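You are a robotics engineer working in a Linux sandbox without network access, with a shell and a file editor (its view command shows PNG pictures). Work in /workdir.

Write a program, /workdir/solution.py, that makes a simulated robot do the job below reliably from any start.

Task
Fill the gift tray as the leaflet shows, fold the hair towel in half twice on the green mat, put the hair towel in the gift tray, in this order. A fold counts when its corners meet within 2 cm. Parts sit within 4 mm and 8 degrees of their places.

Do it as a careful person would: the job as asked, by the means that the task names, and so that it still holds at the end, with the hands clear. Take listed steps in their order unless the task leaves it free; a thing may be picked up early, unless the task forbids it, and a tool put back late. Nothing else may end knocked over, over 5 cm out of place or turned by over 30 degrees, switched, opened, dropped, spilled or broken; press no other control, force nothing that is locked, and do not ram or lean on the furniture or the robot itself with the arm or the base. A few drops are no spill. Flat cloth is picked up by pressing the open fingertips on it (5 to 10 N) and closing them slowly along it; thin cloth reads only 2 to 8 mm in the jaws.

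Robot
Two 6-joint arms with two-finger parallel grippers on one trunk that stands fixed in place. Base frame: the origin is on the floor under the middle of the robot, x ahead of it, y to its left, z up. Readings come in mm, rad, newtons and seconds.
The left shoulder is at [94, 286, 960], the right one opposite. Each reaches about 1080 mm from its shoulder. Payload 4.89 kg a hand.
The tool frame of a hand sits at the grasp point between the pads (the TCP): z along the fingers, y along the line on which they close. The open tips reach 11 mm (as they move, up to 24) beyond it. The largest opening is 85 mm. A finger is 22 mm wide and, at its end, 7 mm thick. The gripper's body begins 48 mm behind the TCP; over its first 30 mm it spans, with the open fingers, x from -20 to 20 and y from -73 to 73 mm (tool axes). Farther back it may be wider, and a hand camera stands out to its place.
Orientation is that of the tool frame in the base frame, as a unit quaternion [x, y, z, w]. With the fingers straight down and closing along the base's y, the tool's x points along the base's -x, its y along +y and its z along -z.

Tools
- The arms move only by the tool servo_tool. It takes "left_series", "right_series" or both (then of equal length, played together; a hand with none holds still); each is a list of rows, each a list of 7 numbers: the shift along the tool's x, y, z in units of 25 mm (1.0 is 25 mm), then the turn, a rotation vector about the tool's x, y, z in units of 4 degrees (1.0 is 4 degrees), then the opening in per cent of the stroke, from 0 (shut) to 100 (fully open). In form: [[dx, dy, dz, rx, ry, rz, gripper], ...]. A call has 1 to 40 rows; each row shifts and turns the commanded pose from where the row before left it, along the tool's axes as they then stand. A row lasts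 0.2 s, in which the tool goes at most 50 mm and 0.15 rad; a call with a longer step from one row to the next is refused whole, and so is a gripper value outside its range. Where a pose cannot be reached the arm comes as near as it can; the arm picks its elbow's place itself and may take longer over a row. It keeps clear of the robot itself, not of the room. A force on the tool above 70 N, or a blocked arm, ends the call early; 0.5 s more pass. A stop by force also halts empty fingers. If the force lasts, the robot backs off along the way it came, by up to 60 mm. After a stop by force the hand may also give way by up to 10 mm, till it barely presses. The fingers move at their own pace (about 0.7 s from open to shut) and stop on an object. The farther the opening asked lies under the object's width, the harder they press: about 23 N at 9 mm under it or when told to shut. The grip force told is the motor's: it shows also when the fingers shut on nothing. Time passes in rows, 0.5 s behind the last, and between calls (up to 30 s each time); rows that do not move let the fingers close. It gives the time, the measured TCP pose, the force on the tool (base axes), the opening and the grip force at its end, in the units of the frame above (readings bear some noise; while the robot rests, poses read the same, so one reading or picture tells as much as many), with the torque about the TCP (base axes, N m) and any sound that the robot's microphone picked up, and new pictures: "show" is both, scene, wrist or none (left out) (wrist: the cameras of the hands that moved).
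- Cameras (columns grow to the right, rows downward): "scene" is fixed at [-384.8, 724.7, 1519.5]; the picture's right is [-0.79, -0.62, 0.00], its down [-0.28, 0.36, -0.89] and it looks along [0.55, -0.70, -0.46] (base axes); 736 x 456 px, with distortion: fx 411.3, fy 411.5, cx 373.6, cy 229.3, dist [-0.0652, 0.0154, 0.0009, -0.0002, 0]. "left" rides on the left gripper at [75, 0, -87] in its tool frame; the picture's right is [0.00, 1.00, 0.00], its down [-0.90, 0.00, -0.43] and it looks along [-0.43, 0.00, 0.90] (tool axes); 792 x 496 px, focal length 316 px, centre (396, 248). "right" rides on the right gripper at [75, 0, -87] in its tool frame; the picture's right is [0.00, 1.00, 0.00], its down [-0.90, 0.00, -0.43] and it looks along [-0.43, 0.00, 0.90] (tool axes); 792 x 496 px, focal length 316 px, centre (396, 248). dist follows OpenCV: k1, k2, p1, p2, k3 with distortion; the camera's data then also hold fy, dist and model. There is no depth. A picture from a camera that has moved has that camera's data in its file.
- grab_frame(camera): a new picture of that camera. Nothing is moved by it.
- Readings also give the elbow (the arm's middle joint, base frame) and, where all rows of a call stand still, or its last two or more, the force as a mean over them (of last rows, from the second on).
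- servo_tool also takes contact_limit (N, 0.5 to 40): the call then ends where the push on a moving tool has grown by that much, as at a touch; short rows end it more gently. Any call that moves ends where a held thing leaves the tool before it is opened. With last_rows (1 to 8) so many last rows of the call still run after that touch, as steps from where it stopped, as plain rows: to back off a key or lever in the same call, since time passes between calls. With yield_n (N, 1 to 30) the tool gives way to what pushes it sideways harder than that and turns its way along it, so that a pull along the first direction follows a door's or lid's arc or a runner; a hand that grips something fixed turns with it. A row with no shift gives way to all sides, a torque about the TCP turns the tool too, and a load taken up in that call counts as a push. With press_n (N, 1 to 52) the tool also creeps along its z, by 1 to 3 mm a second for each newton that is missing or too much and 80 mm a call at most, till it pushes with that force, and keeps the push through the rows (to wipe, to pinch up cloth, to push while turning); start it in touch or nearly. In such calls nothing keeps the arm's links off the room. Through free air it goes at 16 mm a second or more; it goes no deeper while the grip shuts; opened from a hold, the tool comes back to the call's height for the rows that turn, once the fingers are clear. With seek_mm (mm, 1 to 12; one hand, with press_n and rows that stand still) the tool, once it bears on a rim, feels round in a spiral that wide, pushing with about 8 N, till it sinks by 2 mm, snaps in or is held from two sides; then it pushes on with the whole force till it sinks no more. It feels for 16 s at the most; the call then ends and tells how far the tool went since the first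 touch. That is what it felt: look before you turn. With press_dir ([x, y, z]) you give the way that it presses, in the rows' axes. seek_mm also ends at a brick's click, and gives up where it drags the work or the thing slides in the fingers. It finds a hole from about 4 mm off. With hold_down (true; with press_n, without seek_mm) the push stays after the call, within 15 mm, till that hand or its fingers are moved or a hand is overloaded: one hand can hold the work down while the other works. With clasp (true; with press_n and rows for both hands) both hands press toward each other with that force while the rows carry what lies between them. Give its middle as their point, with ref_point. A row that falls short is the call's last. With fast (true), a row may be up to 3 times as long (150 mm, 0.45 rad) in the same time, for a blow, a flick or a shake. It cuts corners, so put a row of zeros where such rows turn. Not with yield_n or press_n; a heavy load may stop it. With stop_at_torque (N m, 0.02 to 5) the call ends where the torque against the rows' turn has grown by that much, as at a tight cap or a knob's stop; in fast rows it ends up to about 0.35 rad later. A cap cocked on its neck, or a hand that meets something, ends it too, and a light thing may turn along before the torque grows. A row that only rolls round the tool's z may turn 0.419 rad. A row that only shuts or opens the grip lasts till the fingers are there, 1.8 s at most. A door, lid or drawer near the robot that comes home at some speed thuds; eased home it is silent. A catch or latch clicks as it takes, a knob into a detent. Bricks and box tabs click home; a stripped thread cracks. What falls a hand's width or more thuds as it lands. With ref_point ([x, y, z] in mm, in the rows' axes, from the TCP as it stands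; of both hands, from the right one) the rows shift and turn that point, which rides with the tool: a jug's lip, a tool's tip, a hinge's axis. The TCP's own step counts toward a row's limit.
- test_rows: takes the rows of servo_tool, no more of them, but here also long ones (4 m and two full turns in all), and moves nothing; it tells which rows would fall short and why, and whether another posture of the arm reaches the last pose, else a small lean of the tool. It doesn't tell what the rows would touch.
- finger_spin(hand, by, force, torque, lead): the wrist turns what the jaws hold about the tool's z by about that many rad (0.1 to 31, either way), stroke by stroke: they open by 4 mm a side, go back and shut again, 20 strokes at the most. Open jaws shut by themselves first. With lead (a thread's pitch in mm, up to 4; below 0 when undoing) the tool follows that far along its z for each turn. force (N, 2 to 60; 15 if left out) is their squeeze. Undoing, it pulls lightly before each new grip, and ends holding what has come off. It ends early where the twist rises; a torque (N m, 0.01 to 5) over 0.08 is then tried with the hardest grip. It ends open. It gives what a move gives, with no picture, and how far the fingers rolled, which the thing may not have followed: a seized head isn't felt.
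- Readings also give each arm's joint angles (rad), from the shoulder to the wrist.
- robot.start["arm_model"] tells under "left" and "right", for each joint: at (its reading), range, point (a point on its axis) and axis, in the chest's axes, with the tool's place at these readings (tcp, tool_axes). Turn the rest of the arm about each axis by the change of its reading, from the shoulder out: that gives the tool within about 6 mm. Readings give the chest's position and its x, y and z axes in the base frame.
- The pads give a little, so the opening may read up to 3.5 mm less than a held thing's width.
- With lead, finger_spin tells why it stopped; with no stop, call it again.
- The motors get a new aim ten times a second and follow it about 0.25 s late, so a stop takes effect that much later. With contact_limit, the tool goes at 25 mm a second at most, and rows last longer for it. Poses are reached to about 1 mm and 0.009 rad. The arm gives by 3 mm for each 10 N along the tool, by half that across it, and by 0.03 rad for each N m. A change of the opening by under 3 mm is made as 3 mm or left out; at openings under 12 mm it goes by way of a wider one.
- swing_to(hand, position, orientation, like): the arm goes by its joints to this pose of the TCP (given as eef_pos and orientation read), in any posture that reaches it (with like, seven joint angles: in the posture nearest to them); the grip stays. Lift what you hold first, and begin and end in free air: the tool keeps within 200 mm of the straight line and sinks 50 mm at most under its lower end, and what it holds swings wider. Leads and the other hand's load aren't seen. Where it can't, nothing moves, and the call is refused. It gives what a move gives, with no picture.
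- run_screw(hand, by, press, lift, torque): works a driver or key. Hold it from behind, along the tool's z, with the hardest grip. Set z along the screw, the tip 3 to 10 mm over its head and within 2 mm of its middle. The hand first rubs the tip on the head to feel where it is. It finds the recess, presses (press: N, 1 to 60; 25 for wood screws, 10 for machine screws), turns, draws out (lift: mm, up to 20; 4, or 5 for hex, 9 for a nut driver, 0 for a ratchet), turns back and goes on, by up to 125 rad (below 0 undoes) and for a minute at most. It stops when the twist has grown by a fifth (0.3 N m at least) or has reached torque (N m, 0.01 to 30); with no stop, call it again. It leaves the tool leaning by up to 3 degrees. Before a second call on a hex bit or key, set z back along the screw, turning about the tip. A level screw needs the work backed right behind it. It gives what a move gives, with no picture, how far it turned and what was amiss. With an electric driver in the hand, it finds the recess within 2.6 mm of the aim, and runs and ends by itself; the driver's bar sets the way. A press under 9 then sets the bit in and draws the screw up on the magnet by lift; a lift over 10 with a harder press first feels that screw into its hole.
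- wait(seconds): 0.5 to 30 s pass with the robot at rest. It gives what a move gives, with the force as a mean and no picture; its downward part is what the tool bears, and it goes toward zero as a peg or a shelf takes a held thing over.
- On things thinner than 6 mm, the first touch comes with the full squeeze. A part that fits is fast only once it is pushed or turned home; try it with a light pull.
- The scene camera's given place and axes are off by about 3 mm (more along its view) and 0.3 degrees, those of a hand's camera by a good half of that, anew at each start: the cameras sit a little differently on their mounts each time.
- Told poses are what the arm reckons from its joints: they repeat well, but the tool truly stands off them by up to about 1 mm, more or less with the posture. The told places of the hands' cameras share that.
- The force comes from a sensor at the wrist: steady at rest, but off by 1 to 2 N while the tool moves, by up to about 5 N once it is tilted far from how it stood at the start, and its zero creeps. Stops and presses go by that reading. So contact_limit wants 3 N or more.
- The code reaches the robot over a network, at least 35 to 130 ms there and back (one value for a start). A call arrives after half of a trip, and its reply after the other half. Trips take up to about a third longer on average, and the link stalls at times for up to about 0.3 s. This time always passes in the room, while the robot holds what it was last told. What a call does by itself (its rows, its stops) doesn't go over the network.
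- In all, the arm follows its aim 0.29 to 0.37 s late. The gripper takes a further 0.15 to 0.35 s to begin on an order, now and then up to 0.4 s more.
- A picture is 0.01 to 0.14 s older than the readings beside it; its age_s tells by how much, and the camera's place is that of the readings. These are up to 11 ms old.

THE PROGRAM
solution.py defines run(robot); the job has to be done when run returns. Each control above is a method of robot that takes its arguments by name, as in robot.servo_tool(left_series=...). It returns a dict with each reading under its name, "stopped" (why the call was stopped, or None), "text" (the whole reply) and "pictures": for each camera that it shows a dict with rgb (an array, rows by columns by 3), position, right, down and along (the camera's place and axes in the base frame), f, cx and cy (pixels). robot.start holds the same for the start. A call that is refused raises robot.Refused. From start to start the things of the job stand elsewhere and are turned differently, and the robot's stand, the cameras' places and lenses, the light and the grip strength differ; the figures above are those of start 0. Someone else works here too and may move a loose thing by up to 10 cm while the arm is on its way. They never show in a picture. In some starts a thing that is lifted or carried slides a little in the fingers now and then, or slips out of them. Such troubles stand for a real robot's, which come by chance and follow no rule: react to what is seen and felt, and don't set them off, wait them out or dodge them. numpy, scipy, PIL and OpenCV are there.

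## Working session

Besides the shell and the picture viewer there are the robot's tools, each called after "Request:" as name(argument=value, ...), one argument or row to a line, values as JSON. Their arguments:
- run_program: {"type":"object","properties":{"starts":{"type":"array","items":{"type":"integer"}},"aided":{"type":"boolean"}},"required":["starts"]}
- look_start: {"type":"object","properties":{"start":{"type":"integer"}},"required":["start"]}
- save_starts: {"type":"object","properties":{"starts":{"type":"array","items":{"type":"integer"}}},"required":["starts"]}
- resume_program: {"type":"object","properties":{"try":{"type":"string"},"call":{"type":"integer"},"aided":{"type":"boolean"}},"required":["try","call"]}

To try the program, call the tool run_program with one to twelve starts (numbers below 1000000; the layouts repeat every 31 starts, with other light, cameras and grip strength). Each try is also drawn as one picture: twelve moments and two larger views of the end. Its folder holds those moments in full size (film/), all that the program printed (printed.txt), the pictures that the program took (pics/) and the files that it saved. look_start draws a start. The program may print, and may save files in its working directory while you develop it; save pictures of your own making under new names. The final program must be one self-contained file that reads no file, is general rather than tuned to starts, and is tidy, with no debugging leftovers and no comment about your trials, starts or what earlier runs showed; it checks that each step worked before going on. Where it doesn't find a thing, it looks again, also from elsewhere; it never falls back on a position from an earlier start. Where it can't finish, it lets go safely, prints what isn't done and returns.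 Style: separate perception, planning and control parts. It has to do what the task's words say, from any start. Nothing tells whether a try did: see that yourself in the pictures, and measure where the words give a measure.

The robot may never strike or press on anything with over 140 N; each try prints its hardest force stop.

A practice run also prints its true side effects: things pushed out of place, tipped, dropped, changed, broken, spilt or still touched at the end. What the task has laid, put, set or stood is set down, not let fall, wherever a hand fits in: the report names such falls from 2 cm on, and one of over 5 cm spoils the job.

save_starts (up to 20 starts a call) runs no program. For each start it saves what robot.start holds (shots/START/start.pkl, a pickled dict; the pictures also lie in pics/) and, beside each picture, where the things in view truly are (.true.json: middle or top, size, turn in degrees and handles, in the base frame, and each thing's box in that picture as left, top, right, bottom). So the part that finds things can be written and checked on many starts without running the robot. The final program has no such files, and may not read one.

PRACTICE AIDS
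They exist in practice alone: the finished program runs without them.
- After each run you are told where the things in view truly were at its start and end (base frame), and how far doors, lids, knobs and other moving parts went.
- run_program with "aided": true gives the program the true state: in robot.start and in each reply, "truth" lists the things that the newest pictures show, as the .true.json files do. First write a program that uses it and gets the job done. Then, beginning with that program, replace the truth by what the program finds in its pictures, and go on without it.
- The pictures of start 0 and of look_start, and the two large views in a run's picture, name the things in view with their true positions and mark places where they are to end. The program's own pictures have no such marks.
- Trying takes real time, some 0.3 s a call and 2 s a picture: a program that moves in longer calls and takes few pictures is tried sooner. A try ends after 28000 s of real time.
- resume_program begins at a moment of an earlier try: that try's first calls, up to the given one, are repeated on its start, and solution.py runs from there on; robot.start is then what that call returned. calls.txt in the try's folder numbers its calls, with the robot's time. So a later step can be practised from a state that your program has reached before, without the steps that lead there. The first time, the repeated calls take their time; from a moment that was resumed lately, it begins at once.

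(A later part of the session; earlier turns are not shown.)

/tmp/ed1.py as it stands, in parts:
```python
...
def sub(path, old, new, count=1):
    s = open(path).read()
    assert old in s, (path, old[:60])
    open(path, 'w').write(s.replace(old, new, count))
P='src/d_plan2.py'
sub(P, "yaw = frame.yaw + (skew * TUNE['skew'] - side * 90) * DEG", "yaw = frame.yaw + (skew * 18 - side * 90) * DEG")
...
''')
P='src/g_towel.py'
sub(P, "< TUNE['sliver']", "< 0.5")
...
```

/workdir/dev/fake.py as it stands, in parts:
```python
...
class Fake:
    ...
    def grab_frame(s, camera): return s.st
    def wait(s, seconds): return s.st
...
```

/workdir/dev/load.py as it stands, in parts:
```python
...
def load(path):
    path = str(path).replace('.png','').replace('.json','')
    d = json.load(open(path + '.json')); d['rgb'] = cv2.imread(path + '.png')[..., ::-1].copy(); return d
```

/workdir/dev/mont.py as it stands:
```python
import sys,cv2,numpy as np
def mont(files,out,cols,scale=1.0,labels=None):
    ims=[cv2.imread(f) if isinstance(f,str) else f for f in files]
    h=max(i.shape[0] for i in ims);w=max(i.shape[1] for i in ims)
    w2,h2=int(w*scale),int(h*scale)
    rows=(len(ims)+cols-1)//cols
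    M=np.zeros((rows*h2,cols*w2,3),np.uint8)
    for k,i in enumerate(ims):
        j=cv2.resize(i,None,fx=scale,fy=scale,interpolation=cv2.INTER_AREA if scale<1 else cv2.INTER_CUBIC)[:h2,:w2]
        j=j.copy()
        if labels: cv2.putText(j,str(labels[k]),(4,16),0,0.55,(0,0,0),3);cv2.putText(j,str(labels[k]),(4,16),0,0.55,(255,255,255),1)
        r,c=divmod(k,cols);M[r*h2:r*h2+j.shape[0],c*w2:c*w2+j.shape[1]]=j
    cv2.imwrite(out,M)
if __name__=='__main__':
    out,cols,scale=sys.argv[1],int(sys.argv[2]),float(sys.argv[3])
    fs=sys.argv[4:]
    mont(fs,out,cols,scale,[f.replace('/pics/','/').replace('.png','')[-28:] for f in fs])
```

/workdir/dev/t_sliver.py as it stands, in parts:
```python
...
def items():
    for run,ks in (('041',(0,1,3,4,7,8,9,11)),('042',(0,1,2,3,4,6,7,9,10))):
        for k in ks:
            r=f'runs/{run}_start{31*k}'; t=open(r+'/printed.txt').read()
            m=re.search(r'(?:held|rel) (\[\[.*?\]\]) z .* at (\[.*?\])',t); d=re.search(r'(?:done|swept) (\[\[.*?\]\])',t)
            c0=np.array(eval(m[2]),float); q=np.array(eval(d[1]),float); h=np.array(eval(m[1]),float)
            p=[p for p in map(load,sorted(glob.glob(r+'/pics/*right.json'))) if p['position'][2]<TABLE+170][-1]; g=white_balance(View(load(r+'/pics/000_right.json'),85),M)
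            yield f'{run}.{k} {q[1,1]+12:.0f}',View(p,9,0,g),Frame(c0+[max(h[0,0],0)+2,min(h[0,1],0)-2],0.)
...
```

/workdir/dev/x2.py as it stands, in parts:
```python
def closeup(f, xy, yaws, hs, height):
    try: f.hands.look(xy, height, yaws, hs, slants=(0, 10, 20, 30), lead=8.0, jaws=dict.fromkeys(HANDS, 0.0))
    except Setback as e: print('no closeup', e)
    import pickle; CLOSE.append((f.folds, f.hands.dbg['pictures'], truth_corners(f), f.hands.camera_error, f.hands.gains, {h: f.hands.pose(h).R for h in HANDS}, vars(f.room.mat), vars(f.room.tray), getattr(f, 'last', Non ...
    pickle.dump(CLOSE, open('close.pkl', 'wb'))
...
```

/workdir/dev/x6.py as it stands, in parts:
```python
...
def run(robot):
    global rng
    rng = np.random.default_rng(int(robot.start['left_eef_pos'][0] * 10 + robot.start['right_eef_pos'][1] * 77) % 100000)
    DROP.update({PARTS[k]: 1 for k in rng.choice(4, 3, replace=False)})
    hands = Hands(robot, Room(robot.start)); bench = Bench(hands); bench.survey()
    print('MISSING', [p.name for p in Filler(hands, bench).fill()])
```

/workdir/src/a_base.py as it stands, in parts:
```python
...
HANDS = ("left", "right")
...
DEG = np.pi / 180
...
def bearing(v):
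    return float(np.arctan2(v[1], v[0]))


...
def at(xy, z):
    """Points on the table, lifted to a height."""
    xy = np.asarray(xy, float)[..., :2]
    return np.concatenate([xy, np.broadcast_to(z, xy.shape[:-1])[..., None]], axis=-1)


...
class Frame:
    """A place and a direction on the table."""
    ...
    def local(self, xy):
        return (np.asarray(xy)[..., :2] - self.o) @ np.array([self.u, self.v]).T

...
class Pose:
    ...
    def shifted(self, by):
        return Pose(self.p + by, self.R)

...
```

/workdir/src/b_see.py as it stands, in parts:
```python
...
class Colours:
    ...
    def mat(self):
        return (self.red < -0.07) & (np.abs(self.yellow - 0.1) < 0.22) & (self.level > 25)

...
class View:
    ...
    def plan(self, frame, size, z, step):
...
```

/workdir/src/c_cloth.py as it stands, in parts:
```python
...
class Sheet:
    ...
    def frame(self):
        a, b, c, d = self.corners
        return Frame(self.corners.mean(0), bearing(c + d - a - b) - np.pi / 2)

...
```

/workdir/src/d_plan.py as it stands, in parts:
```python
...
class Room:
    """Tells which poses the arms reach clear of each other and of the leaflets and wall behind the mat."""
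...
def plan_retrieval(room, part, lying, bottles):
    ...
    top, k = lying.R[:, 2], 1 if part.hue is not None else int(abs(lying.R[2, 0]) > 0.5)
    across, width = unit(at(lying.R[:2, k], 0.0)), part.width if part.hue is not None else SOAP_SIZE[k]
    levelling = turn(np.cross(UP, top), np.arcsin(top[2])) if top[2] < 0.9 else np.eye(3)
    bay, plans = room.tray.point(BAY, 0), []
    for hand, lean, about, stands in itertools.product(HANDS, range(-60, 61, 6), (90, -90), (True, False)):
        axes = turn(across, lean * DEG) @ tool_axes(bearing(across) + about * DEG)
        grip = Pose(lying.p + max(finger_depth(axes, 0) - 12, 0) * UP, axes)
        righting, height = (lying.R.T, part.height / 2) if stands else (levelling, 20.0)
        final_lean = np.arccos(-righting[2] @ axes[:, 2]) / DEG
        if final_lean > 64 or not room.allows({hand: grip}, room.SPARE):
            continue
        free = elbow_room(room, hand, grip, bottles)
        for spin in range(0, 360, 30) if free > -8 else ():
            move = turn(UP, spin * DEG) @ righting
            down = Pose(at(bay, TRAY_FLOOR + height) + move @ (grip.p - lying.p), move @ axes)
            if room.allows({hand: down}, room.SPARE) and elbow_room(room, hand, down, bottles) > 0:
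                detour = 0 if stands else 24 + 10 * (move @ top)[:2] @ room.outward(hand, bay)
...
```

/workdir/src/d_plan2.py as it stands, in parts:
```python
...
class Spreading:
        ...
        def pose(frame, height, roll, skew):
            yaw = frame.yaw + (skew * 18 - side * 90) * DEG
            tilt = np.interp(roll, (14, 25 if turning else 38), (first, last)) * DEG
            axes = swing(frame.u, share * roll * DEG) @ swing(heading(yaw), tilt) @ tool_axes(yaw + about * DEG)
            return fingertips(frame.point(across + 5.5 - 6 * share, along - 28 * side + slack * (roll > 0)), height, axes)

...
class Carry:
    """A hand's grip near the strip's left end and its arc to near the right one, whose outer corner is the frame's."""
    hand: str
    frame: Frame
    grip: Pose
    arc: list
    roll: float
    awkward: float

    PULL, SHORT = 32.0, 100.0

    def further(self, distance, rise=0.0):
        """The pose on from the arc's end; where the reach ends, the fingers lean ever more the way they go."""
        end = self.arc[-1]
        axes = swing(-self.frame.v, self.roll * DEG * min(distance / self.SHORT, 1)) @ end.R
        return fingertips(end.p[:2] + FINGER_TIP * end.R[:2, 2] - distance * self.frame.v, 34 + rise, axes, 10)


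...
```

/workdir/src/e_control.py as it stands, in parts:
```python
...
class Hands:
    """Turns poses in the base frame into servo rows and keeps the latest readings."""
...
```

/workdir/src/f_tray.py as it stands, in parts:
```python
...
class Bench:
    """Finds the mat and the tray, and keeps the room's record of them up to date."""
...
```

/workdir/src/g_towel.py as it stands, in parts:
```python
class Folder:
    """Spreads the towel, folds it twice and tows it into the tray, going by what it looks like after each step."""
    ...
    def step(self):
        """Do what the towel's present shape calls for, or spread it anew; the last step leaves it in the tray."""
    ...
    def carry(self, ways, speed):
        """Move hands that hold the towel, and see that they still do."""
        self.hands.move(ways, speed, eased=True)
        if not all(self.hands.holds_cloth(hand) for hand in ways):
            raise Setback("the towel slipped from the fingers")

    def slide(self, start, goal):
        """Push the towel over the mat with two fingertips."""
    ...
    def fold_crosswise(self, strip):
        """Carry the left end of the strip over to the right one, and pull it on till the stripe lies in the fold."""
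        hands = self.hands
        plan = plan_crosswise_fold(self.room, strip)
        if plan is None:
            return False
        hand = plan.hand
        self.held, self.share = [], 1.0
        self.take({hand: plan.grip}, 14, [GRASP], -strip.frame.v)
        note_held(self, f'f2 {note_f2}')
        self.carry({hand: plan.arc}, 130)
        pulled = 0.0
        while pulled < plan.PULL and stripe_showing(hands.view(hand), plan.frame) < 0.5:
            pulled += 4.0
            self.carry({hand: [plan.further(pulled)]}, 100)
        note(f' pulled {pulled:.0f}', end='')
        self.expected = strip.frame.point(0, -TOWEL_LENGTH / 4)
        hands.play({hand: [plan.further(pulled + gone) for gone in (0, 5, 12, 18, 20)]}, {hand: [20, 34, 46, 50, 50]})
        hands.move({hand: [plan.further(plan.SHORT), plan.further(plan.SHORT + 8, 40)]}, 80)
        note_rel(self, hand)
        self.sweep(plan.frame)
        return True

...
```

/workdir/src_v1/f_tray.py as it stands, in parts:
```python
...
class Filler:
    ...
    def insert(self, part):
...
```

```bash
cd /workdir && cat dev/note.py dev/x2.py dev/x6.py dev/cfg.py dev/b.sh dev/t_close.py dev/t_run.py dev/dry.py
```

```text
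note_f2 = []
LOG = []
def note(*a, **k): print(*a, **k)
def truth_corners(f):
    t = [t for t in f.hands.dbg.get('truth') or [] if 'towel' in t['name']]
    return np.array(t[0]['own_corners']) if t else None
def rel(c, frame):
    q = frame.local(c); return q, round(max(length(a - b) for a in q for b in q))
def note_cloth(f, cloth, sheet):
    c = truth_corners(f); s = f"t{f.hands.reply['time']:.0f} a{cloth.area / 272 / 415:.2f} {getattr(cloth, 'dbg', '')} {sheet.sides.round().astype(int).tolist() if sheet else ''}"
    if c is not None and sheet:
        q, S = rel(c, sheet.frame); k = sheet.frame.local(sheet.corners)
        if sheet.sides[2] < 300: q = q[np.argsort(c[:, 2])]; s += f' S{S} {(q - k[1]).round().astype(int).tolist()}'
        elif sheet.sides[0] < 200: q = q[np.argsort(c[:, 2] + 100 * (q[:, 1] > 0))]; s += f' {(q - k[[1, 1, 2, 2]]).round().astype(int).tolist()}'
        else: s += f' {[(q[np.linalg.norm(q - p, axis=1).argmin()] - p).round().astype(int).tolist() for p in k]}'
    print(s.replace(', ', ','))
def note_held(f, tag): print(' ', tag, [f.hands.opening(h) for h in HANDS if f.hands.jaws[h] == 0 and f.hands.opening(h) > 0.5], end=';')
def note_rel(f, hand): pass
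def grab(hands, hand):
    hands.dbg = hands.robot.grab_frame(camera=hand); return hands.dbg
def note_open(f, both):
    c = truth_corners(f); k = [] if c is None else [(int(np.linalg.norm(c[:, :2] - b.grip.p[:2], axis=1).argmin()), int(np.linalg.norm(c[:, :2] - b.grip.p[:2], axis=1).min())) for b in both]
    note_held(f, f"open{both[0].sense:+.0f} {k}".replace(', ', ','))
def note_where():
    import traceback; return '>'.join(f'{x.name}:{x.lineno}' for x in traceback.extract_stack()[-7:-3])
def note_why(s, poses, spare=0.0):
    for h, p in poses.items():
        if s.body(h, p, spare) is None:
            tag = f"{h[0]}{p.p.round().astype(int).tolist()}"; m, s.mat = s.mat, None; b = s.body(h, p, spare); s.mat = m
            if b is not None:
                e = s.RADII[:, None] - s.clearance(b); return f'{tag} obstacle seg{e.max(1).argmax()} by {e.max():.0f}'
            r = s.arms[h].solve(p)
            return tag + (' reach' if r is None or r[0][2] < .17 + .04 * spare else ' cam' if (p.p + p.R @ [75, 0, -95])[2] < TABLE + 54 else f' joint/knuckle{r[0].round(1)}')
    return 'gap' + str([p.p.round().astype(int).tolist() for p in poses.values()])
def note_fail(hands, tracks):
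    for k, poses in enumerate(zip(*tracks.values())):
        poses = {**hands.aim, **dict(zip(tracks, poses))}
        if not hands.room.allows(poses): print(' NOWAY', note_where(), k, note_why(hands.room, poses)); return
def note_stop(hands, options):
    if 'contact_limit' not in options or '70' in hands.reply['stopped']: print(' STOP', note_where(), hands.reply['stopped'][:70], {h[0]: (hands.pose(h).p.round().astype(int).tolist(), hands.force(h).round().tolist()) for h in HANDS})
def truth_part(f, part):
    return next((t for t in f.hands.dbg.get('truth') or [] if part.name in t['name'] and 'centre' in t), None)
def note_seat(f, part):
    p = f.places[part]; print(f' {part.name[:4]}', p and f.seat(part).local(p.o).round(1).tolist(), end='')
def note_carry(f, part, way, stops):
    if not way: print(' HIGH', end='')
def note_fallen(f, part, pose, near):
    t = truth_part(f, part)
    if t: print('', t['tilt'], f.room.tray.local(np.array(t['centre'])).round().tolist(), 'near', round(length(near - t['centre'][:2])), pose and ((pose.p - t['centre']).round().astype(int).tolist(), round(np.degrees(np.arccos(pose.R[2, 2])))))
def note_stock(f):
    for part in PARTS:
        t, p = truth_part(f, part), f.places[part]
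        if t and t['tilt'] < 5 and (p is None or length(p.o - t['centre'][:2]) > 8): print(f' STOCK {part.name[:4]}', p and round(length(p.o - t['centre'][:2])), end='')
def closeup(f, xy, yaws, hs, height):
    try: f.hands.look(xy, height, yaws, hs, slants=(0, 10, 20, 30), lead=8.0, jaws=dict.fromkeys(HANDS, 0.0))
    except Setback as e: print('no closeup', e)
    import pickle; CLOSE.append((f.folds, f.hands.dbg['pictures'], truth_corners(f), f.hands.camera_error, f.hands.gains, {h: f.hands.pose(h).R for h in HANDS}, vars(f.room.mat), vars(f.room.tray), getattr(f, 'last', None)))
    pickle.dump(CLOSE, open('close.pkl', 'wb'))
CLOSE = []
def run(robot):
    hands = Hands(robot, Room(robot.start)); bench = Bench(hands); bench.survey()
    if FILL:
        try: Filler(hands, bench).fill()
        except Setback as e: print('GAVE UP', e)
        hands.room.filled = True
    f = Folder(hands, bench); f.calibrate()
    def wrap_(fn, k):
        def g(sheet):
            closeup(f, sheet.frame.o, [sheet.frame.yaw], [f.watcher], 310 if k == 1 else 250); f.last = sheet.corners
            return fn(sheet)
        return g
    f.fold_crosswise, f.stow = wrap_(f.fold_crosswise, 1), wrap_(f.stow, 2)
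    bad = 0
    for k in range(STEPS):
        try:
            if hands.reply['time'] > TMAX or bad > 3: break
            f.step()
            if f.folds == 3:
                t = hands.room.tray; closeup(f, t.point(BAY, 0), t.yaw + np.array([0, 2, 1, -1]) * 90 * DEG, HANDS, 270)
                c = truth_corners(f); q, S = rel(c[np.argsort(c[:, 2])], t.moved(BAY, 0)); print('TRAY S', S, q.round().astype(int).tolist())
                break
        except Setback as e:
            print('SETBACK', str(e)[:90]); bad += 1
            try: f.lay_back()
            except Setback as e: print('LAYBACK', e); break
DROP = {}
def note_carry(f, part, way, stops):
    hands, h = f.hands, f.hand
    if not way: print(' HIGH', end='')
    if DROP.pop(part, 0):
        tr = hands.tracks({h: stops}, 120)[h]; u = np.array([hands.room.tray.local(p.p)[0] for p in tr]); k = max(3, min(len(tr), np.argmax(u > rng.uniform(-150, -105)) + 3)); tr = tr[:k]
        hands.play({h: tr}, {h: [hands.jaws[h]] * (len(tr) - 3) + [60] * 3}); print('\nDROP', part.name, end=' '); raise Setback('x')
def run(robot):
    global rng
    rng = np.random.default_rng(int(robot.start['left_eef_pos'][0] * 10 + robot.start['right_eef_pos'][1] * 77) % 100000)
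    DROP.update({PARTS[k]: 1 for k in rng.choice(4, 3, replace=False)})
    hands = Hands(robot, Room(robot.start)); bench = Bench(hands); bench.survey()
    print('MISSING', [p.name for p in Filler(hands, bench).fill()])
FILL, STEPS, TMAX = False, 14, 480
# build solution.py from src/ (+ dev/note.py + extra debug files)
cd /workdir; cat src/*.py dev/note.py "$@" > solution.py; python3 -m py_compile solution.py; date
"""t_close.py [-c cols] [-s scale] FOLDS RUN... : top views of the close-ups"""
import sys,glob,pickle; sys.path.insert(0,'dev')
exec(open('solution.py').read()); note=lambda *a,**k:None
from mont import mont
def closes(run):
    for r in sorted(glob.glob(f'runs/{run}')):
        try: L=pickle.load(open(r+'/close.pkl','rb'))
        except Exception: continue
        for k,(folds,pics,c,err,gains,R,mat,tray,last) in enumerate(L):
            (h,p),=pics.items()
            yield r.split('/')[-1].replace('start','')+f'.{k}',folds,View(p,0,R[h]@err[h],gains.get(h)),c,Frame(**mat),Frame(**tray)
if __name__=='__main__':
    a=sys.argv[1:]; o=dict(s=1.0,c=4)
    while a[0][0]=='-': o[a[0][1]]=float(a[1]); a=a[2:]
    want=int(a[0]); ims=[];Ls=[]
    for run in a[1:]:
        for name,folds,v,c,mat,tray in closes(run):
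            if folds!=want: continue
            C=Cloth([v],mat,MAT_TOP+8,lambda xy:np.ones(xy.shape[:-1],bool))
            if folds==3: F=tray.moved(BAY,0)
            else:
                ce,sz,an=cv2.minAreaRect(np.float32(C.outline)); F=Frame(np.array(ce),(an+90*(sz[0]>sz[1]))*DEG).facing(mat.u)
            size={1:(200,470),2:(200,270),3:(220,290)}[folds]; step=0.7
            P=v.plan(F,size,MAT_TOP+6*2**min(folds,2)+3*(folds==3),step); im=np.clip(P.rgb*P.seen[...,None],0,255).astype(np.uint8)[::-1,::-1,::-1].copy()
            px=lambda p:((np.array(size[::-1])/2-F.local(p)[...,::-1])/step).round().astype(np.int32)
            for k,p in enumerate(c): cv2.circle(im,tuple(px(p)),3,(0,0,255),1); cv2.putText(im,str(k),tuple(px(p)+[5,4]),0,0.4,(255,0,0),1)
            ims.append(im);Ls.append(name)
    mont(ims,'view/a.png',int(o['c']),o['s'],Ls)
"""top views with detection for the inspections of runs: t_run.py [-s scale] [-c cols] RUN[:first[:last]] ..."""
import sys,glob,re; sys.path.insert(0,'dev')
exec(open('solution.py').read()); note=lambda *a:None
from load import load; from truth import things; from mont import mont
def draw(v,M,C,size=(480,640),step=1.6,away=None):
    P=v.plan(M,size,MAT_TOP+5,step); im=np.clip(P.rgb*P.seen[...,None],0,255).astype(np.uint8)[::-1,::-1,::-1].copy()
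    px=lambda p:((np.array(size[::-1])/2-M.local(p)[...,::-1])/step).round().astype(np.int32)
    if not C.found: return im
    cv2.polylines(im,[px(C.outline)],True,(0,0,255),1)
    for c in C.tips():
        for e in c.edges: cv2.line(im,tuple(px(c.tip)),tuple(px(c.tip+30*e)),(255,0,0),2)
        cv2.putText(im,str(round(c.angle/DEG)),tuple(px(c.tip+14*c.outward)-[8,-4]),0,0.4,(255,255,255),1)
    S=C.sheet(M.u)
    for k,(a,b) in enumerate(corner_pairs(C,M,[],[])[:1]): cv2.line(im,tuple(px(a.tip)),tuple(px(b.tip)),(255,0,255),1); cv2.putText(im,f'{C.stripe_between(a.tip,b.tip):.2f} {length(a.tip-b.tip):.0f}',(200,16),0,0.5,(255,255,255),1)
    if S: cv2.polylines(im,[px(S.corners)],True,(0,255,0),1)
    return im
def matof(s):
    m=things(s%31).get('green mat') or dict(top=[855,175],yaw=0); return Frame(np.array(m['top'][:2],float),m['yaw']*DEG+np.pi/2)
def looks(run):
    r=glob.glob(f'runs/{run}')[0]; M=matof(int(r.split('start')[1])); W=plan_place(M); out=[]
    for f in sorted(glob.glob(r+'/pics/*[tl].json')):
        d=load(f)
        if d['position'][2]>TABLE+420 and d['position'][2]<TABLE+530 and abs(wrap(bearing(d['right'])-W.yaw-np.pi/2))<.1 and int(f.split('/')[-1][:3])>9: out.append((f,d))
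    return M,W,out
if __name__=='__main__':
    a=sys.argv[1:]; o=dict(s=1.0,c=4)
    while a[0][0]=='-': o[a[0][1]]=float(a[1]); a=a[2:]
    ims=[];L=[]
    for spec in a:
        run,*rng=spec.split(':'); M,W,out=looks(run)
        for f,d in out[slice(*(int(x) if x else None for x in rng+['']))] if rng else out:
            v=View(d,0,0,white_balance(View(d,0),M)); C=Cloth([v],M,MAT_TOP+4,lambda xy:~M.moved(55,390).holds(xy,(278,278))); ims.append(draw(v,W,C)); L.append(run[-3:]+' '+f.split('/')[-1][:3])
    mont(ims,'view/a.png',int(o['c']),o['s'],L)
"""towel steps on a fake robot, ideal shapes, all layouts"""
import sys,time,os; sys.path.insert(0,'dev')
from fake import Fake; from truth import things
exec(open('solution.py').read())
Fake.grab_frame=lambda s,camera: {**s.st,'pictures':s.start['pictures']}
Hands.view=lambda s,h:None; stripe_showing=lambda *a:0; view_shift=lambda *a:None; Bench.look_at_tray=lambda s,*a:None
HOLD=set()
Hands.pinch=lambda s,h,l:(s.set_jaws({h:0}),True)[1]
Hands.feel=lambda s,h,g,l,speed=25: s.move({h:[g.shifted(float(os.environ.get("FEEL",5))*UP)]})
log=[]; note_held=lambda f,t:log.append(t); note=lambda *a,**k:log.append(''.join(map(str,a)).replace(' ',''))
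tl=lambda R:round(np.degrees(np.arccos(min(1,-R[2,2]))))
note_open=lambda f,b:log.append(f'o{b[0].sense:+.0f}'+'/'.join(f'{tl(x.grip.R)},{tl(x.axes)}' for x in b))
_look=Hands.look
def look(s,*a,**k):
    _look(s,*a,**k); h=(k.get('hands') or a[3])[0]; log.append(f"L{h[0]}{np.degrees(np.arccos(min(1,-s.aim[h].R[2,2]))):.0f}")
Hands.look=look
WHY=[]
_al=Room.allows
def why(s,poses,spare):
    for h,p in poses.items():
        if s.body(h,p,spare) is None:
            tag=f"{h[0]}{p.p.round().astype(int).tolist()}"; m,s.mat=s.mat,None; b=s.body(h,p,spare); s.mat=m
            if b is not None:
                e=s.RADII[:,None]-s.clearance(b); return f'{tag} obstacle seg{e.max(1).argmax()} by {e.max():.0f}'
            r=s.arms[h].solve(p)
            return tag+(' reach' if r is None or r[0][2]<.17+.04*spare else ' cam' if (p.p+p.R@[75,0,-95])[2]<TABLE+54 else f' joint/knuckle{r[0].round(1)}')
    B=[s.body(h,p,spare) for h,p in poses.items()]; g=np.linalg.norm(B[0][:,None,:,None]-B[1][None,:,None,:],axis=-1).min((2,3))-s.RADII[:,None]-s.RADII
    return f'gap{"".join(h[0] for h in poses)}{[int(x) for x in np.unravel_index(g.argmin(),g.shape)]}{g.min():.0f} '+str([p.p.round().astype(int).tolist()+[tl(p.R),round(bearing(-p.R[:,0])/DEG)] for p in poses.values()])
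def al(s,p,spare=0.):
    ok=_al(s,p,spare)
    if not ok and V: WHY.append(why(s,p,spare))
    return ok
Room.allows=al
class C:
    area=40000
    def __init__(s,c,m=None): s.c=c; s.m=m; s.centre=(c.min(0)+c.max(0))/2
    stripe_between=lambda s,a,b:0
    def tips(s): m=s.c.mean(0) if s.m is None else s.m; return [Corner(p,np.array([heading(bearing(m-p)+a) for a in(-.7,.7)]),1.5) for p in s.c]
class S2:
    area=100000
    def __init__(s,W,ks): s.t=[Sheet(W.corners((272,415))).corner(k) for k in ks]; s.centre=W.o
    stripe_between=lambda s,a,b:0
    def tips(s): return s.t
done=set(); V=os.environ.get('V')
def main(i):
    T=things(i); m=T.get('green mat') or dict(top=[855,175],yaw=0); M=Frame(np.array(m['top'][:2],float),m['yaw']*DEG+np.pi/2)
    r=Fake(i); hands=Hands(r,Room(r.start)); b=Bench(hands); hands.room.mat=M; hands.room.tray=M.moved(55,390); hands.room.filled=True; t=time.time(); WHY.clear()
    f=Folder(hands,b); W=f.place; log.clear()
    full=(*M.o,M.yaw) not in done; done.add((*M.o,M.yaw))
    def see(xy): hands.look(xy,450,[bearing(f.away)],[f.watcher],slants=(10,17,24,32,40),lead=10)
    heap=np.array(T['hair towel']['own_corners'])[1:,:2]; St={}
    _slide=f.slide
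    def slide(a,b): _slide(a,b); St['to']=b; St['by']=b.o-a.o
    f.slide=slide
    def again(fn,arg,nxt):
        St.clear(); fn(arg)
        if St: see(f.expected); arg=nxt(St.copy()); St.clear(); fn(arg); assert not St,'slid twice'
        return arg
    def folds():
        assert f.fold_lengthwise(Sheet(W.corners((272,415)))),'no f1'; F=Frame(f.expected,bearing(f.away)); see(F.o)
        WHY.clear(); assert f.fold_crosswise(Sheet(F.corners((140,420)))),'no f2'; see(f.expected)
        WHY.clear(); assert f.stow(Sheet(F.moved(0,-102).corners((140,215)))),'no stow'
    def back(h):
        pl=plan_opening(hands.room,W,corner_pairs(S2(W,(0,3)),W,[],[]))[0]; hands.travel([{x.hand:x.way(170)[0] for x in pl}],{h:0,other_hand(h):30})
        f.lay_back(); assert all(length(hands.aim[x].p-hands.room.rest(x).p)<5 for x in HANDS),'not at rest'
    steps=[lambda:see(M.o),lambda:again(f.open_out,C(heap),lambda s:C(heap+s['by']))]
    if full: steps=[f.calibrate]+steps+[lambda:see(W.o),lambda:f.open_out(C(np.array([W.point(130,205),W.point(130,-205),W.point(-110,90),W.point(-110,-90)]))),lambda:see(W.o),
        lambda:f.open_out(S2(W,(0,3))),lambda:f.open_out(S2(W,(1,2))),folds,lambda:back('left'),lambda:back('right')]
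    bad=False
    for k,s in enumerate(steps):
        WHY.clear()
        try: s()
        except (Setback,AssertionError,TypeError) as e: log.append(f'\n   <<{k} {str(e)[:14]}: {[w for w in WHY if '[480' not in w][:1]} .. {WHY[-1:]}>>'); bad=True
    if full or bad: print(i,M.o,round(M.yaw/DEG),M.local(W.o).round(),' '.join(x for x in log if x and x[:4] not in('open','half','f1') and x[0]!='L').replace("'",'').replace(', ',','),f'{time.time()-t:.0f}s',flush=True)
if __name__=='__main__':
    for i in map(int,sys.argv[1:]) if sys.argv[1:] else range(31): main(i)
```

```bash
cd /workdir && python3 - <<'E'
exec(open('/tmp/ed1.py').read().split("P='src")[0])
sub('src/d_plan.py',"final_lean = np.arccos(-righting[2] @ axes[:, 2]) / DEG","final_lean = np.arccos(np.clip(-righting[2] @ axes[:, 2], -1, 1)) / DEG")
E
echo "FILL, STEPS, TMAX = True, 14, 900" > dev/cfg.py; bash dev/b.sh dev/cfg.py dev/x2.py; V=1 python3 dev/dry.py 0 3 20
```

```text
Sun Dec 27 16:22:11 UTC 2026
0 [ 775. -155.] 0 [18.  0.] o-10,32/14,20 nip o+114,20/0,20 o-10,32/0,20 o+114,20/0,20 F1(28,0,0,(1.0,8,8,0),(1.0,8,8,0)) f2 [r,0,0,0,0] pulled32 towl0,0,35 spine l 6s
3 [855. 175.] 90 [16. 62.] o+10,20/0,20 nip o-114,20/0,44 o-114,20/0,44 o+114,20/14,20 F1(97,36,90,(0.8,-8,-24,180),(1.0,16,8,0)) f2 [l,0,0,24,0] pulled32 towr16,0,35 spine r 20s
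20 [ 799. -269.] 45 [32. -0.] o-126,44/14,44 nip o+10,20/26,20 o-10,20/0,44 o+10,20/26,20 F1(-8,0,0,(1.0,8,8,0),(1.0,0,0,0)) f2 [r,0,0,12,0] pulled32 towl0,0,35 spine l 12s
```

Request:
run_program(
  starts=[745],
  aided=true,
)

```text
start 745: the program ran to its end; ended at 382 s after 193 calls; force stops 0; side effects: none; picture: runs/048_start745/film.png
truly, at the start (base frame, mm): mini shampoo middle [714.0, 299.0, 782.0], turned 91.0 degrees; mini conditioner middle [701.0, 216.0, 782.0], turned -80.0 degrees; mini shower gel middle [664.0, 279.0, 782.0], turned -3.0 degrees; wrapped soap middle [698.0, 83.0, 760.0], turned -158.0 degrees; hair towel middle [853.0, -282.0, 763.0], its own corners [[838.0, -298.0, 745.0], [966.0, -384.0, 747.0], [918.0, -146.0, 745.0], [731.0, -172.0, 745.0]], 34% lying open; green mat top [825.0, -205.0, 742.0], turned -90.0 degrees; gift tray top [914.0, 185.0, 745.0], turned 180.0 degrees; gift tray middle [880.0, 185.0, 757.0], turned 180.0 degrees
truly, at the end (base frame, mm): mini shampoo middle [784.0, 283.0, 787.0], turned 91.0 degrees; mini conditioner middle [783.0, 225.0, 787.0], turned -79.0 degrees; mini shower gel middle [783.0, 166.0, 787.0], turned -11.0 degrees; wrapped soap middle [783.0, 95.0, 765.0], turned 179.0 degrees; hair towel middle [930.0, 217.0, 758.0], its own corners [[1003.0, 122.0, 748.0], [1005.0, 107.0, 757.0], [999.0, 130.0, 762.0], [996.0, 142.0, 766.0]], 26% lying open; green mat top [825.0, -205.0, 742.0], turned -90.0 degrees; gift tray top [914.0, 185.0, 745.0], turned 180.0 degrees; gift tray middle [880.0, 185.0, 757.0], turned 180.0 degrees
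truly, parts that move: red mailer left inner wall turns from 90 (shut) to 0 (open) degrees: -0 at the start, -0 to -0 on the way, -0 at the end; red mailer left wall top turns from 90 (shut) to 0 (open) degrees: -0 at the start, -0 to -0 on the way, -0 at the end; red mailer left front ear turns from 90 (shut) to 0 (open) degrees: -0 at the start, -0 to -0 on the way, -0 at the end; red mailer left outer wall turns from 90 (shut) to 0 (open) degrees: -0 at the start, -0 to -0 on the way, -0 at the end; red mailer left back ear turns from 90 (shut) to 0 (open) degrees: 0 at the start, 0 to 0 on the way, 0 at the end; red mailer left lid wing turns from 90 (shut) to 0 (open) degrees: 0 at the start, 0 to 0 on the way, 0 at the end; red mailer lid turns from 90 (shut) to 0 (open) degrees: -0 at the start, -0 to -0 on the way, -0 at the end; red mailer front wall turns from 90 (shut) to 0 (open) degrees: 0 at the start, 0 to 0 on the way, 0 at the end
 STOCK show None sham [1.5, -1.6] cond [0.8, -0.3] STOP persist:1352>put_in:1416>set_down:1457>move:1200 stopped in row 7 (left hand): the held thing left the tool; the comman {'l': ([736, 212, 848], [0.0, 0.0, 0.0]), 'r': ([480, -460, 1080], [0.0, 0.0, -0.0])}
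Trying again: stopped in row 7 (left hand): the held thing left the tool; the commanded pose is now the measured one
 fallen -0.76 0 [-193.0, 73.0] near 132 None
 0 [-193.0, 73.0] near 3 ([1, -1, 0], 0)
 show [0.5, -0.3] soap [1.3, 1.2]t163 a0.35  
  open-1 [(3,29),(1,31)] [7.3, 6.4];  half 193 [6.4, 2.9];t220 a0.58  
  open+1 [(2,34),(1,30)] [6.4, 5.9];  half 161 [4.4, 4.8];t269 a0.99 (6,16) [268,277,414,395] [[0,-2],[-7,-1],[-4,1],[0,-1]]
 F1 (3,-1,0,(1.0,8,8,0),(1.0,8,8,0))  f1 [4.4, 4.4];t305 a0.53 (8,10) [144,140,421,431] [[-13,16],[-6,4],[-10,-2],[-5,-11]]
  f2 ['r', 0, 0, 0, 0] [12.1]; w0.0 w0.0 w0.0 w0.0 w0.0 w0.0 w0.0 w0.0 pulled 32t347 a0.28 (5,4) [146,146,224,227] S32 [[-13,12],[-6,0],[-9,22],[-13,32]]
 tow l10,20,35  spine l [8.8];TRAY S 36 [[87, -62], [89, -77], [83, -54], [80, -42]]
```

```bash
cd /workdir && rm -f view/a.png && python3 - <<'E'
import sys; sys.path.insert(0,'dev')
import subprocess, cv2, numpy as np
ims=[]
for f in (1,2,3):
    subprocess.run(f'python3 dev/t_close.py -c 1 {f} 048*',shell=True); ims.append(cv2.imread('view/a.png'))
h=max(i.shape[0] for i in ims)
cv2.imwrite('view/a.png',np.hstack([np.pad(i,((0,h-i.shape[0]),(0,4),(0,0))) for i in ims]))
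E
cat runs/048*/calls.txt | tail -50 | cut -c1-150
```

```text
144 292.9 s servo_tool
145 296.2 s servo_tool
146 297.7 s servo_tool
147 298.8 s servo_tool
148 300.3 s servo_tool
149 304.8 s servo_tool
150 304.8 s grab_frame
151 307.3 s servo_tool
152 307.4 s grab_frame
153 309.6 s servo_tool
154 311.4 s servo_tool
155 315.2 s servo_tool
156 319.5 s servo_tool
157 319.6 s grab_frame
158 321.1 s servo_tool
159 321.2 s grab_frame
160 322.7 s servo_tool
161 322.8 s grab_frame
162 324.3 s servo_tool
163 324.4 s grab_frame
164 325.9 s servo_tool
165 326.0 s grab_frame
166 327.6 s servo_tool
167 327.6 s grab_frame
168 329.1 s servo_tool
169 329.2 s grab_frame
170 330.8 s servo_tool
171 330.8 s grab_frame
172 332.4 s servo_tool
173 334.5 s servo_tool
174 336.4 s servo_tool
175 340.2 s servo_tool
176 344.1 s servo_tool
177 347.4 s servo_tool
178 347.5 s grab_frame
179 349.4 s servo_tool
180 349.5 s grab_frame
181 352.6 s servo_tool
182 352.6 s grab_frame
183 356.5 s servo_tool
184 357.9 s servo_tool
185 359.2 s servo_tool
186 362.7 s servo_tool
187 366.6 s servo_tool
188 370.9 s servo_tool
189 373.2 s servo_tool
190 376.6 s servo_tool
191 378.5 s servo_tool
192 381.6 s servo_tool
193 381.7 s grab_frame
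```

View /workdir/view/a.png

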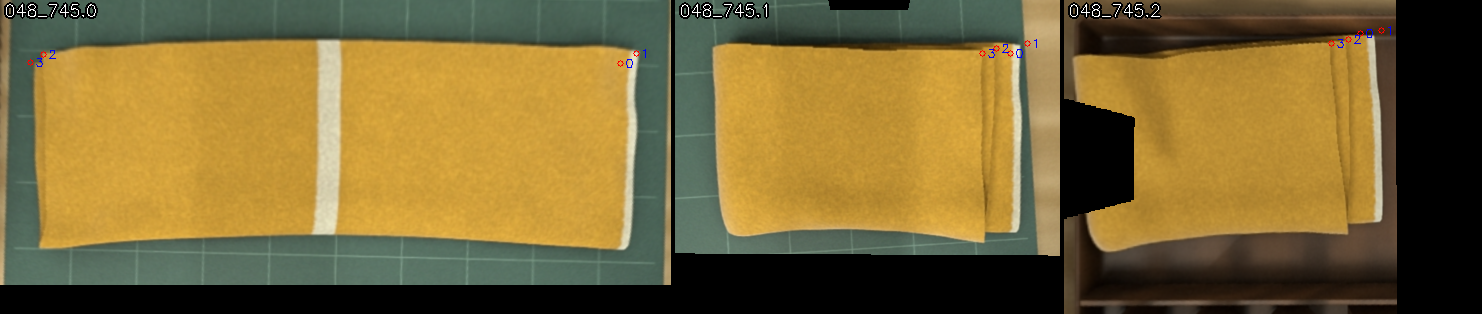

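```bash
cd /workdir && rm -f view/a.png && ls runs/048*/pics | tail -32 | grep png | tr '\n' ' '; python3 dev/mont.py view/a.png 2 0.9 $(ls runs/048*/pics/*right.png | tail -10 | sed -n '1p;8p')
```

```text
152_right.png 169_right.png 183_right.png 185_right.png 191_right.png 193_right.png 195_right.png 197_right.png 200_right.png 202_right.png 204_right.png 206_right.png 214_right.png 216_right.png 218_left.png 230_left.png 
```

View /workdir/view/a.png

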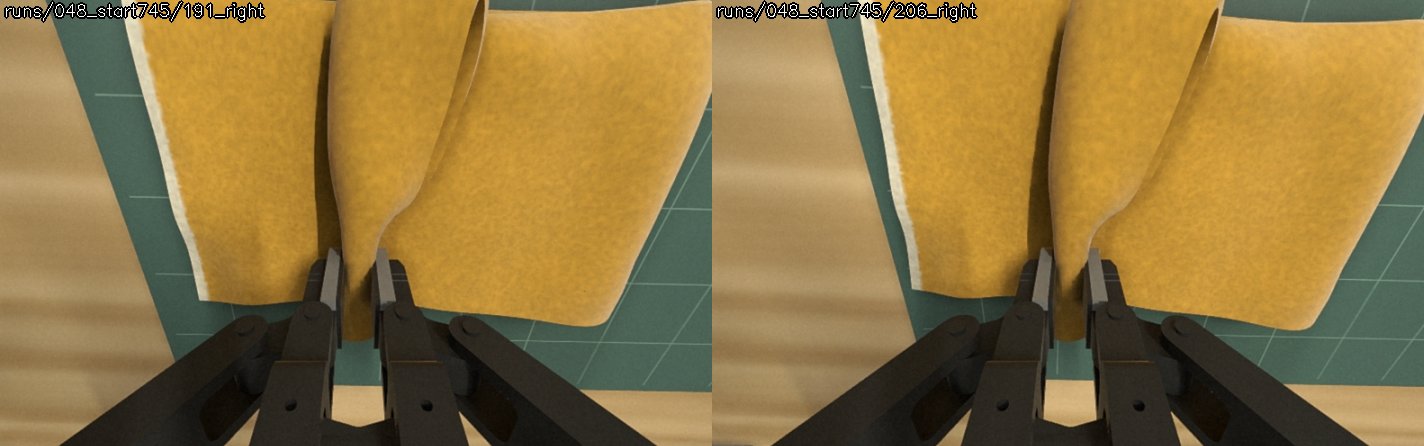

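```bash
cd /workdir && ls -d runs/04[012]*; cat dev/x5.py; for r in runs/042*; do echo $r; cut -c1-330 $r/printed.txt; done
```

```text
runs/040_start620
runs/041_start0
runs/041_start124
runs/041_start155
runs/041_start186
runs/041_start217
runs/041_start248
runs/041_start279
runs/041_start31
runs/041_start310
runs/041_start341
runs/041_start62
runs/041_start93
runs/042_start0
runs/042_start124
runs/042_start155
runs/042_start186
runs/042_start217
runs/042_start248
runs/042_start279
runs/042_start31
runs/042_start310
runs/042_start341
runs/042_start62
runs/042_start93
def tc(robot): return np.array([t for t in robot.grab_frame(camera='scene')['truth'] if 'towel' in t['name']][0]['own_corners'])
def run(robot):
    st = {**robot.grab_frame(camera='right'), **robot.wait(seconds=0.5)}; st['arm_model'] = MODEL
    class R:
        start = st
        def __getattr__(s, k): return getattr(robot, k)
    room = Room(st); hands = Hands(R(), room); room.mat = Frame(np.array([777.5, -152.5]), 0.); room.tray = Frame(np.array([837.5, 217.5]), -0.026)
    hands.camera_error['right'][:] = [-2.25, 0.25, 0]; hands.jaws = dict.fromkeys(HANDS, 0.0)
    f = Folder(hands, Bench(hands))
    cloth = Cloth([hands.view('right')], room.mat, MAT_TOP + 4, lambda xy: ~room.tray.holds(xy, np.add(TRAY_SIZE, 10))); sheet = cloth.sheet(f.away)
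    print(sheet.corners.round().tolist())
    _play = hands.play
    def play(tracks, jaws=None, **o):
        t = hands.reply['time']; r = _play(tracks, jaws, **o); c = tc(robot)
        print(f"{hands.reply['time'] - t:.1f}s", list(o), [hands.opening(h) for h in HANDS], [hands.force(h).round().astype(int).tolist() for h in HANDS], hands.pose('right').p.round().tolist(),
              (c[1] - c[0]).round().astype(int).tolist(), (c[2] - c[3]).round().astype(int).tolist(), c[0].round().astype(int).tolist())
        if 'press_n' in o: print(hands.reply['text'][:300])
        robot.grab_frame(camera='right'); return r
    hands.play = play
    f.fold_lengthwise(sheet)
runs/042_start0
V 0 -1 28 stroke 0 F1 (25,-1,0,(1.0,8,8,0),(1.0,8,8,0))  f1 [6.4, 6.0];R [ 3. -7.] L [  4. -11.]
  f2 ['r', 0, 0, 0] [10.4]; w0.8 pulled 0
 rel [[4, -6], [-4, 74], [-5, 87]] z [745, 750, 786, 772] at [879, -345]
 swept [[4, -6], [-5, -3], [-3, 10]] z [745, 750, 758, 764] at [879, -345]
  spine l [9.2]; tray [[-1, -12], [-5, -1], [-7, 4]] z [748, 753, 759, 766] at [930, 164]
runs/042_start124
V 4 -4 28 stroke 0 F1 (25,-1,0,(1.0,8,8,0),(1.0,8,8,0))  f1 [4.4, 4.4];R [ 5. -5.] L [ 3. -7.]
  f2 ['r', 0, 0, 0] [9.7]; w0.8 pulled 0
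 rel [[5, -4], [-1, 77], [-5, 94]] z [745, 750, 774, 774] at [874, -347]
 swept [[5, -4], [-1, 0], [-11, -33]] z [745, 750, 756, 749] at [880, -359]
  spine l [11.7]; tray [[2, -9], [-2, -12], [-18, -45]] z [748, 751, 757, 748] at [942, 202]
runs/042_start155
V 5 -7 28 stroke 0 F1 (24,-6,0,(1.0,8,8,0),(1.0,8,8,0))  f1 [3.6, 4.0];R [  8. -20.] L [ 37. -23.]
  f2 ['r', 12, 12, 0] [7.5]; w0.8 pulled 0
 rel [[8, -19], [12, 16], [-24, 15]] z [745, 745, 759, 765] at [862, -346]
 swept [[8, -19], [12, 16], [-24, 15]] z [745, 745, 759, 765] at [862, -346]
  spine l [8.8]; tray [[5, -20], [12, 22], [-26, 15]] z [748, 748, 761, 767] at [932, 174]
runs/042_start186
V 6 -1 33 stroke 1 F1 (26,-7,0,(1.0,8,8,0),(1.0,8,8,0))  f1 [4.0, 5.2];R [ 7. -4.] L [ 4. -9.]
  f2 ['r', 0, 0, 0] [8.8]; w0.8 pulled 0
 rel [[6, -4], [0, 0], [1, 9]] z [745, 750, 758, 764] at [878, -347]
 swept [[6, -4], [0, 0], [1, 9]] z [745, 750, 758, 764] at [878, -347]
  spine l [8.8]; tray [[0, -10], [-4, -1], [-5, 1]] z [748, 752, 760, 766] at [933, 175]
runs/042_start217
V 7 -4 33 stroke 1 F1 (25,-5,0,(1.0,8,8,0),(1.0,8,8,0))  MISS l 2.0 [2.0];  f1 [4.8, 4.4];R [  2. -12.] L [ 14. -14.]
  f2 ['r', 0, 0, 0] [8.5]; w0.4 pulled 0
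 rel [[3, -11], [-5, 11], [-13, 20]] z [745, 746, 758, 763] at [873, -350]
 swept [[3, -11], [-5, 11], [-13, 20]] z [745, 746, 758, 763] at [873, -350]
  spine l [11.6]; tray [[-1, -14], [-7, 12], [-15, 18]] z [748, 748, 760, 766] at [937, 162]
runs/042_start248
V 8 -7 33 stroke 0 F1 (24,-1,0,(1.0,8,8,0),(1.0,8,8,0))  f1 [3.7, 6.5];R [  7. -21.] L [ 40. -23.]
  f2 ['r', 12, 12, 0] [6.8]; w0.8 pulled 0
 rel [[7, -20], [4, 4], [-16, 53]] z [745, 745, 760, 772] at [867, -337]
 swept [[11, -19], [4, 4], [-29, 0]] z [745, 745, 758, 766] at [880, -361]
  spine l [9.9]; tray [[6, -19], [0, 7], [-35, 5]] z [748, 748, 760, 767] at [929, 173]
runs/042_start279
V 9 -1 33 stroke 0 F1 (23,-1,0,(1.0,8,8,0),(1.0,8,8,0))  f1 [4.0, 6.0];R [ 3. -7.] L [  7. -13.]
  f2 ['r', 0, 0, 0] [10.4]; w0.8 pulled 0
 rel [[4, -6], [6, 22], [2, 31]] z [745, 749, 758, 763] at [870, -354]
 swept [[4, -6], [6, 22], [2, 31]] z [745, 749, 758, 763] at [870, -354]
  spine l [10.4]; tray [[-3, -12], [6, 24], [4, 29]] z [748, 750, 759, 765] at [921, 160]
runs/042_start31
V 1 -4 28 stroke 0 F1 (24,0,0,(1.0,8,8,0),(1.0,8,8,0))  f1 [4.0, 4.0];R [ 4. -5.] L [ 4. -8.]
  f2 ['r', 0, 0, 0] [9.3]; w1.2 pulled 0
 rel [[4, -4], [0, 71], [1, 85]] z [745, 750, 782, 772] at [876, -346]
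 swept [[4, -4], [0, -2], [-1, 7]] z [745, 750, 758, 764] at [876, -346]
  spine l [9.3]; tray [[0, -9], [-3, 0], [-4, 4]] z [748, 752, 760, 766] at [935, 173]
runs/042_start310
V 10 -4 33 stroke 1 F1 (26,-1,0,(1.0,8,8,0),(1.0,8,8,0))  MISS l 0.0 [];  f1 [4.5, 3.9];R [ 4. -2.] L [ 9. -7.]
  f2 ['r', 0, 0, 0] [8.4]; w0.8 pulled 0
 rel [[4, -2], [-2, 1], [-6, 8]] z [745, 750, 758, 764] at [874, -351]
 swept [[4, -2], [-2, 1], [-6, 8]] z [745, 750, 758, 764] at [874, -351]
  spine l [8.7]; tray [[-1, -9], [-4, 0], [-8, 5]] z [748, 752, 761, 766] at [934, 173]
runs/042_start341
V 11 -7 33 stroke 1 F1 (26,-2,0,(1.0,8,8,0),(1.0,8,8,0))  f1 [5.2, 4.1];R [  5. -27.] L [ 48. -28.]
  f2 ['r', 12, 12, 0] [4.4]; w0.0 w0.0 w0.0 w0.0 w0.0 w0.0 w0.0 w0.0 w0.0 w0.0 pulled 40
 rel [[5, -27], [5, -5], [42, 211]] z [745, 745, 759, 745] at [861, -347]
 swept [[5, -27], [5, -5], [42, 211]] z [745, 745, 759, 745] at [861, -347]
  spine l [6.3]; tray [[1, -28], [5, 1], [20, 221]] z [748, 748, 762, 768] at [924, 141]
runs/042_start62
V 2 -7 28 stroke 1 F1 (24,-1,0,(1.0,8,8,0),(1.0,8,8,0))  f1 [5.9, 4.1];R [ 5. -7.] L [  5. -10.]
  f2 ['r', 0, 0, 0] [9.2]; w0.8 pulled 0
 rel [[6, -7], [2, 0], [3, 8]] z [745, 749, 757, 764] at [869, -348]
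 swept [[6, -7], [2, 0], [3, 8]] z [745, 749, 757, 764] at [869, -348]
  spine l [9.2]; tray [[0, -14], [-1, -2], [-3, -1]] z [748, 751, 759, 765] at [928, 169]
runs/042_start93
V 3 -1 28 stroke 1 F1 (26,-3,0,(1.0,8,8,0),(1.0,8,8,0))  f1 [4.8, 3.9];R [ 5. -4.] L [ 5. -9.]
  f2 ['r', 0, 0, 0] [9.5]; w0.8 pulled 0
 rel [[4, -4], [-3, -3], [-1, 9]] z [745, 750, 759, 764] at [877, -348]
 swept [[4, -4], [-3, -3], [-1, 9]] z [745, 750, 759, 764] at [877, -348]
  spine l [9.2]; tray [[-1, -10], [-6, -2], [-6, 3]] z [748, 752, 760, 766] at [933, 171]
```

```bash
cd /workdir
python3 - <<'E'
exec(open('/tmp/ed1.py').read().split("P='src")[0])
sub('src/d_plan2.py','''    PULL, SHORT = 32.0, 100.0

''','''    PULL, STEP, SHORT = 42.0, 7.0, 100.0

    def hop(self, distance):
        """The arc's last part over again, that much further on; pulled along low, the whole towel would slide."""
        return [pose.shifted(at(-distance * self.frame.v, 0.0)) for pose in self.arc[-4:]]

''')
sub('src/g_towel.py','''            pulled += 4.0
            self.carry({hand: [plan.further(pulled)]}, 100)
''','''            pulled += plan.STEP
            self.carry({hand: plan.hop(pulled)}, 100)
            note_hop(self, plan)
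''')
E
cat >> dev/note.py <<'E'
def note_hop(f, plan): pass
E
cat > dev/mkres.py <<'E'
"""mkres.py RUN K : harness dev/res.py that restores the state of close-up K"""
import sys,glob,pickle,numpy as np
r=glob.glob('runs/'+sys.argv[1])[0]; folds,pics,c,err,gains,R,mat,tray,last=pickle.load(open(r+'/close.pkl','rb'))[int(sys.argv[2])][:9]
A=lambda v:'None' if v is None else f'np.array({np.round(v,4).tolist()})'; D=lambda d:'{'+', '.join(f'{k!r}: {A(v)}' for k,v in d.items())+'}'
model=pickle.load(open(f"shots/{int(r.split('start')[1])%31}/start.pkl",'rb'))
open('dev/res.py','w').write(f'''
def restore(robot):
    st = {{**robot.grab_frame(camera='right'), **robot.wait(seconds=0.5)}}; st['arm_model'] = {model['arm_model']!r}
    class R:
        start = st
        def __getattr__(s, k): return getattr(robot, k)
    room = Room(st); hands = Hands(R(), room); room.mat = Frame({A(mat['o'])}, {mat['yaw']}); room.tray = Frame({A(tray['o'])}, {tray['yaw']}); room.filled = True
    hands.camera_error = {D(err)}; hands.gains = {D(gains)}; hands.jaws = dict.fromkeys(HANDS, 0.0)
    f = Folder(hands, Bench(hands)); f.folds = {folds}
    return f
''')
E
python3 dev/mkres.py '048*' 0
cat > dev/x7.py <<'E'
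def tc(robot): return np.array([t for t in robot.grab_frame(camera='scene')['truth'] if 'towel' in t['name']][0]['own_corners'])
def note_hop(f, plan): print('', plan.frame.local(tc(f.hands.robot))[:, 1].round().astype(int).tolist(), end='')
def run(robot):
    f = restore(robot); f.step(); c = tc(robot); print('\n', (c - c[0]).round().astype(int).tolist())
    closeup(f, f.expected, [bearing(f.away)], [f.watcher], 250)
E
bash dev/b.sh dev/cfg.py dev/x2.py dev/res.py dev/x7.py
```

```text
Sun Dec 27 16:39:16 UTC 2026
```

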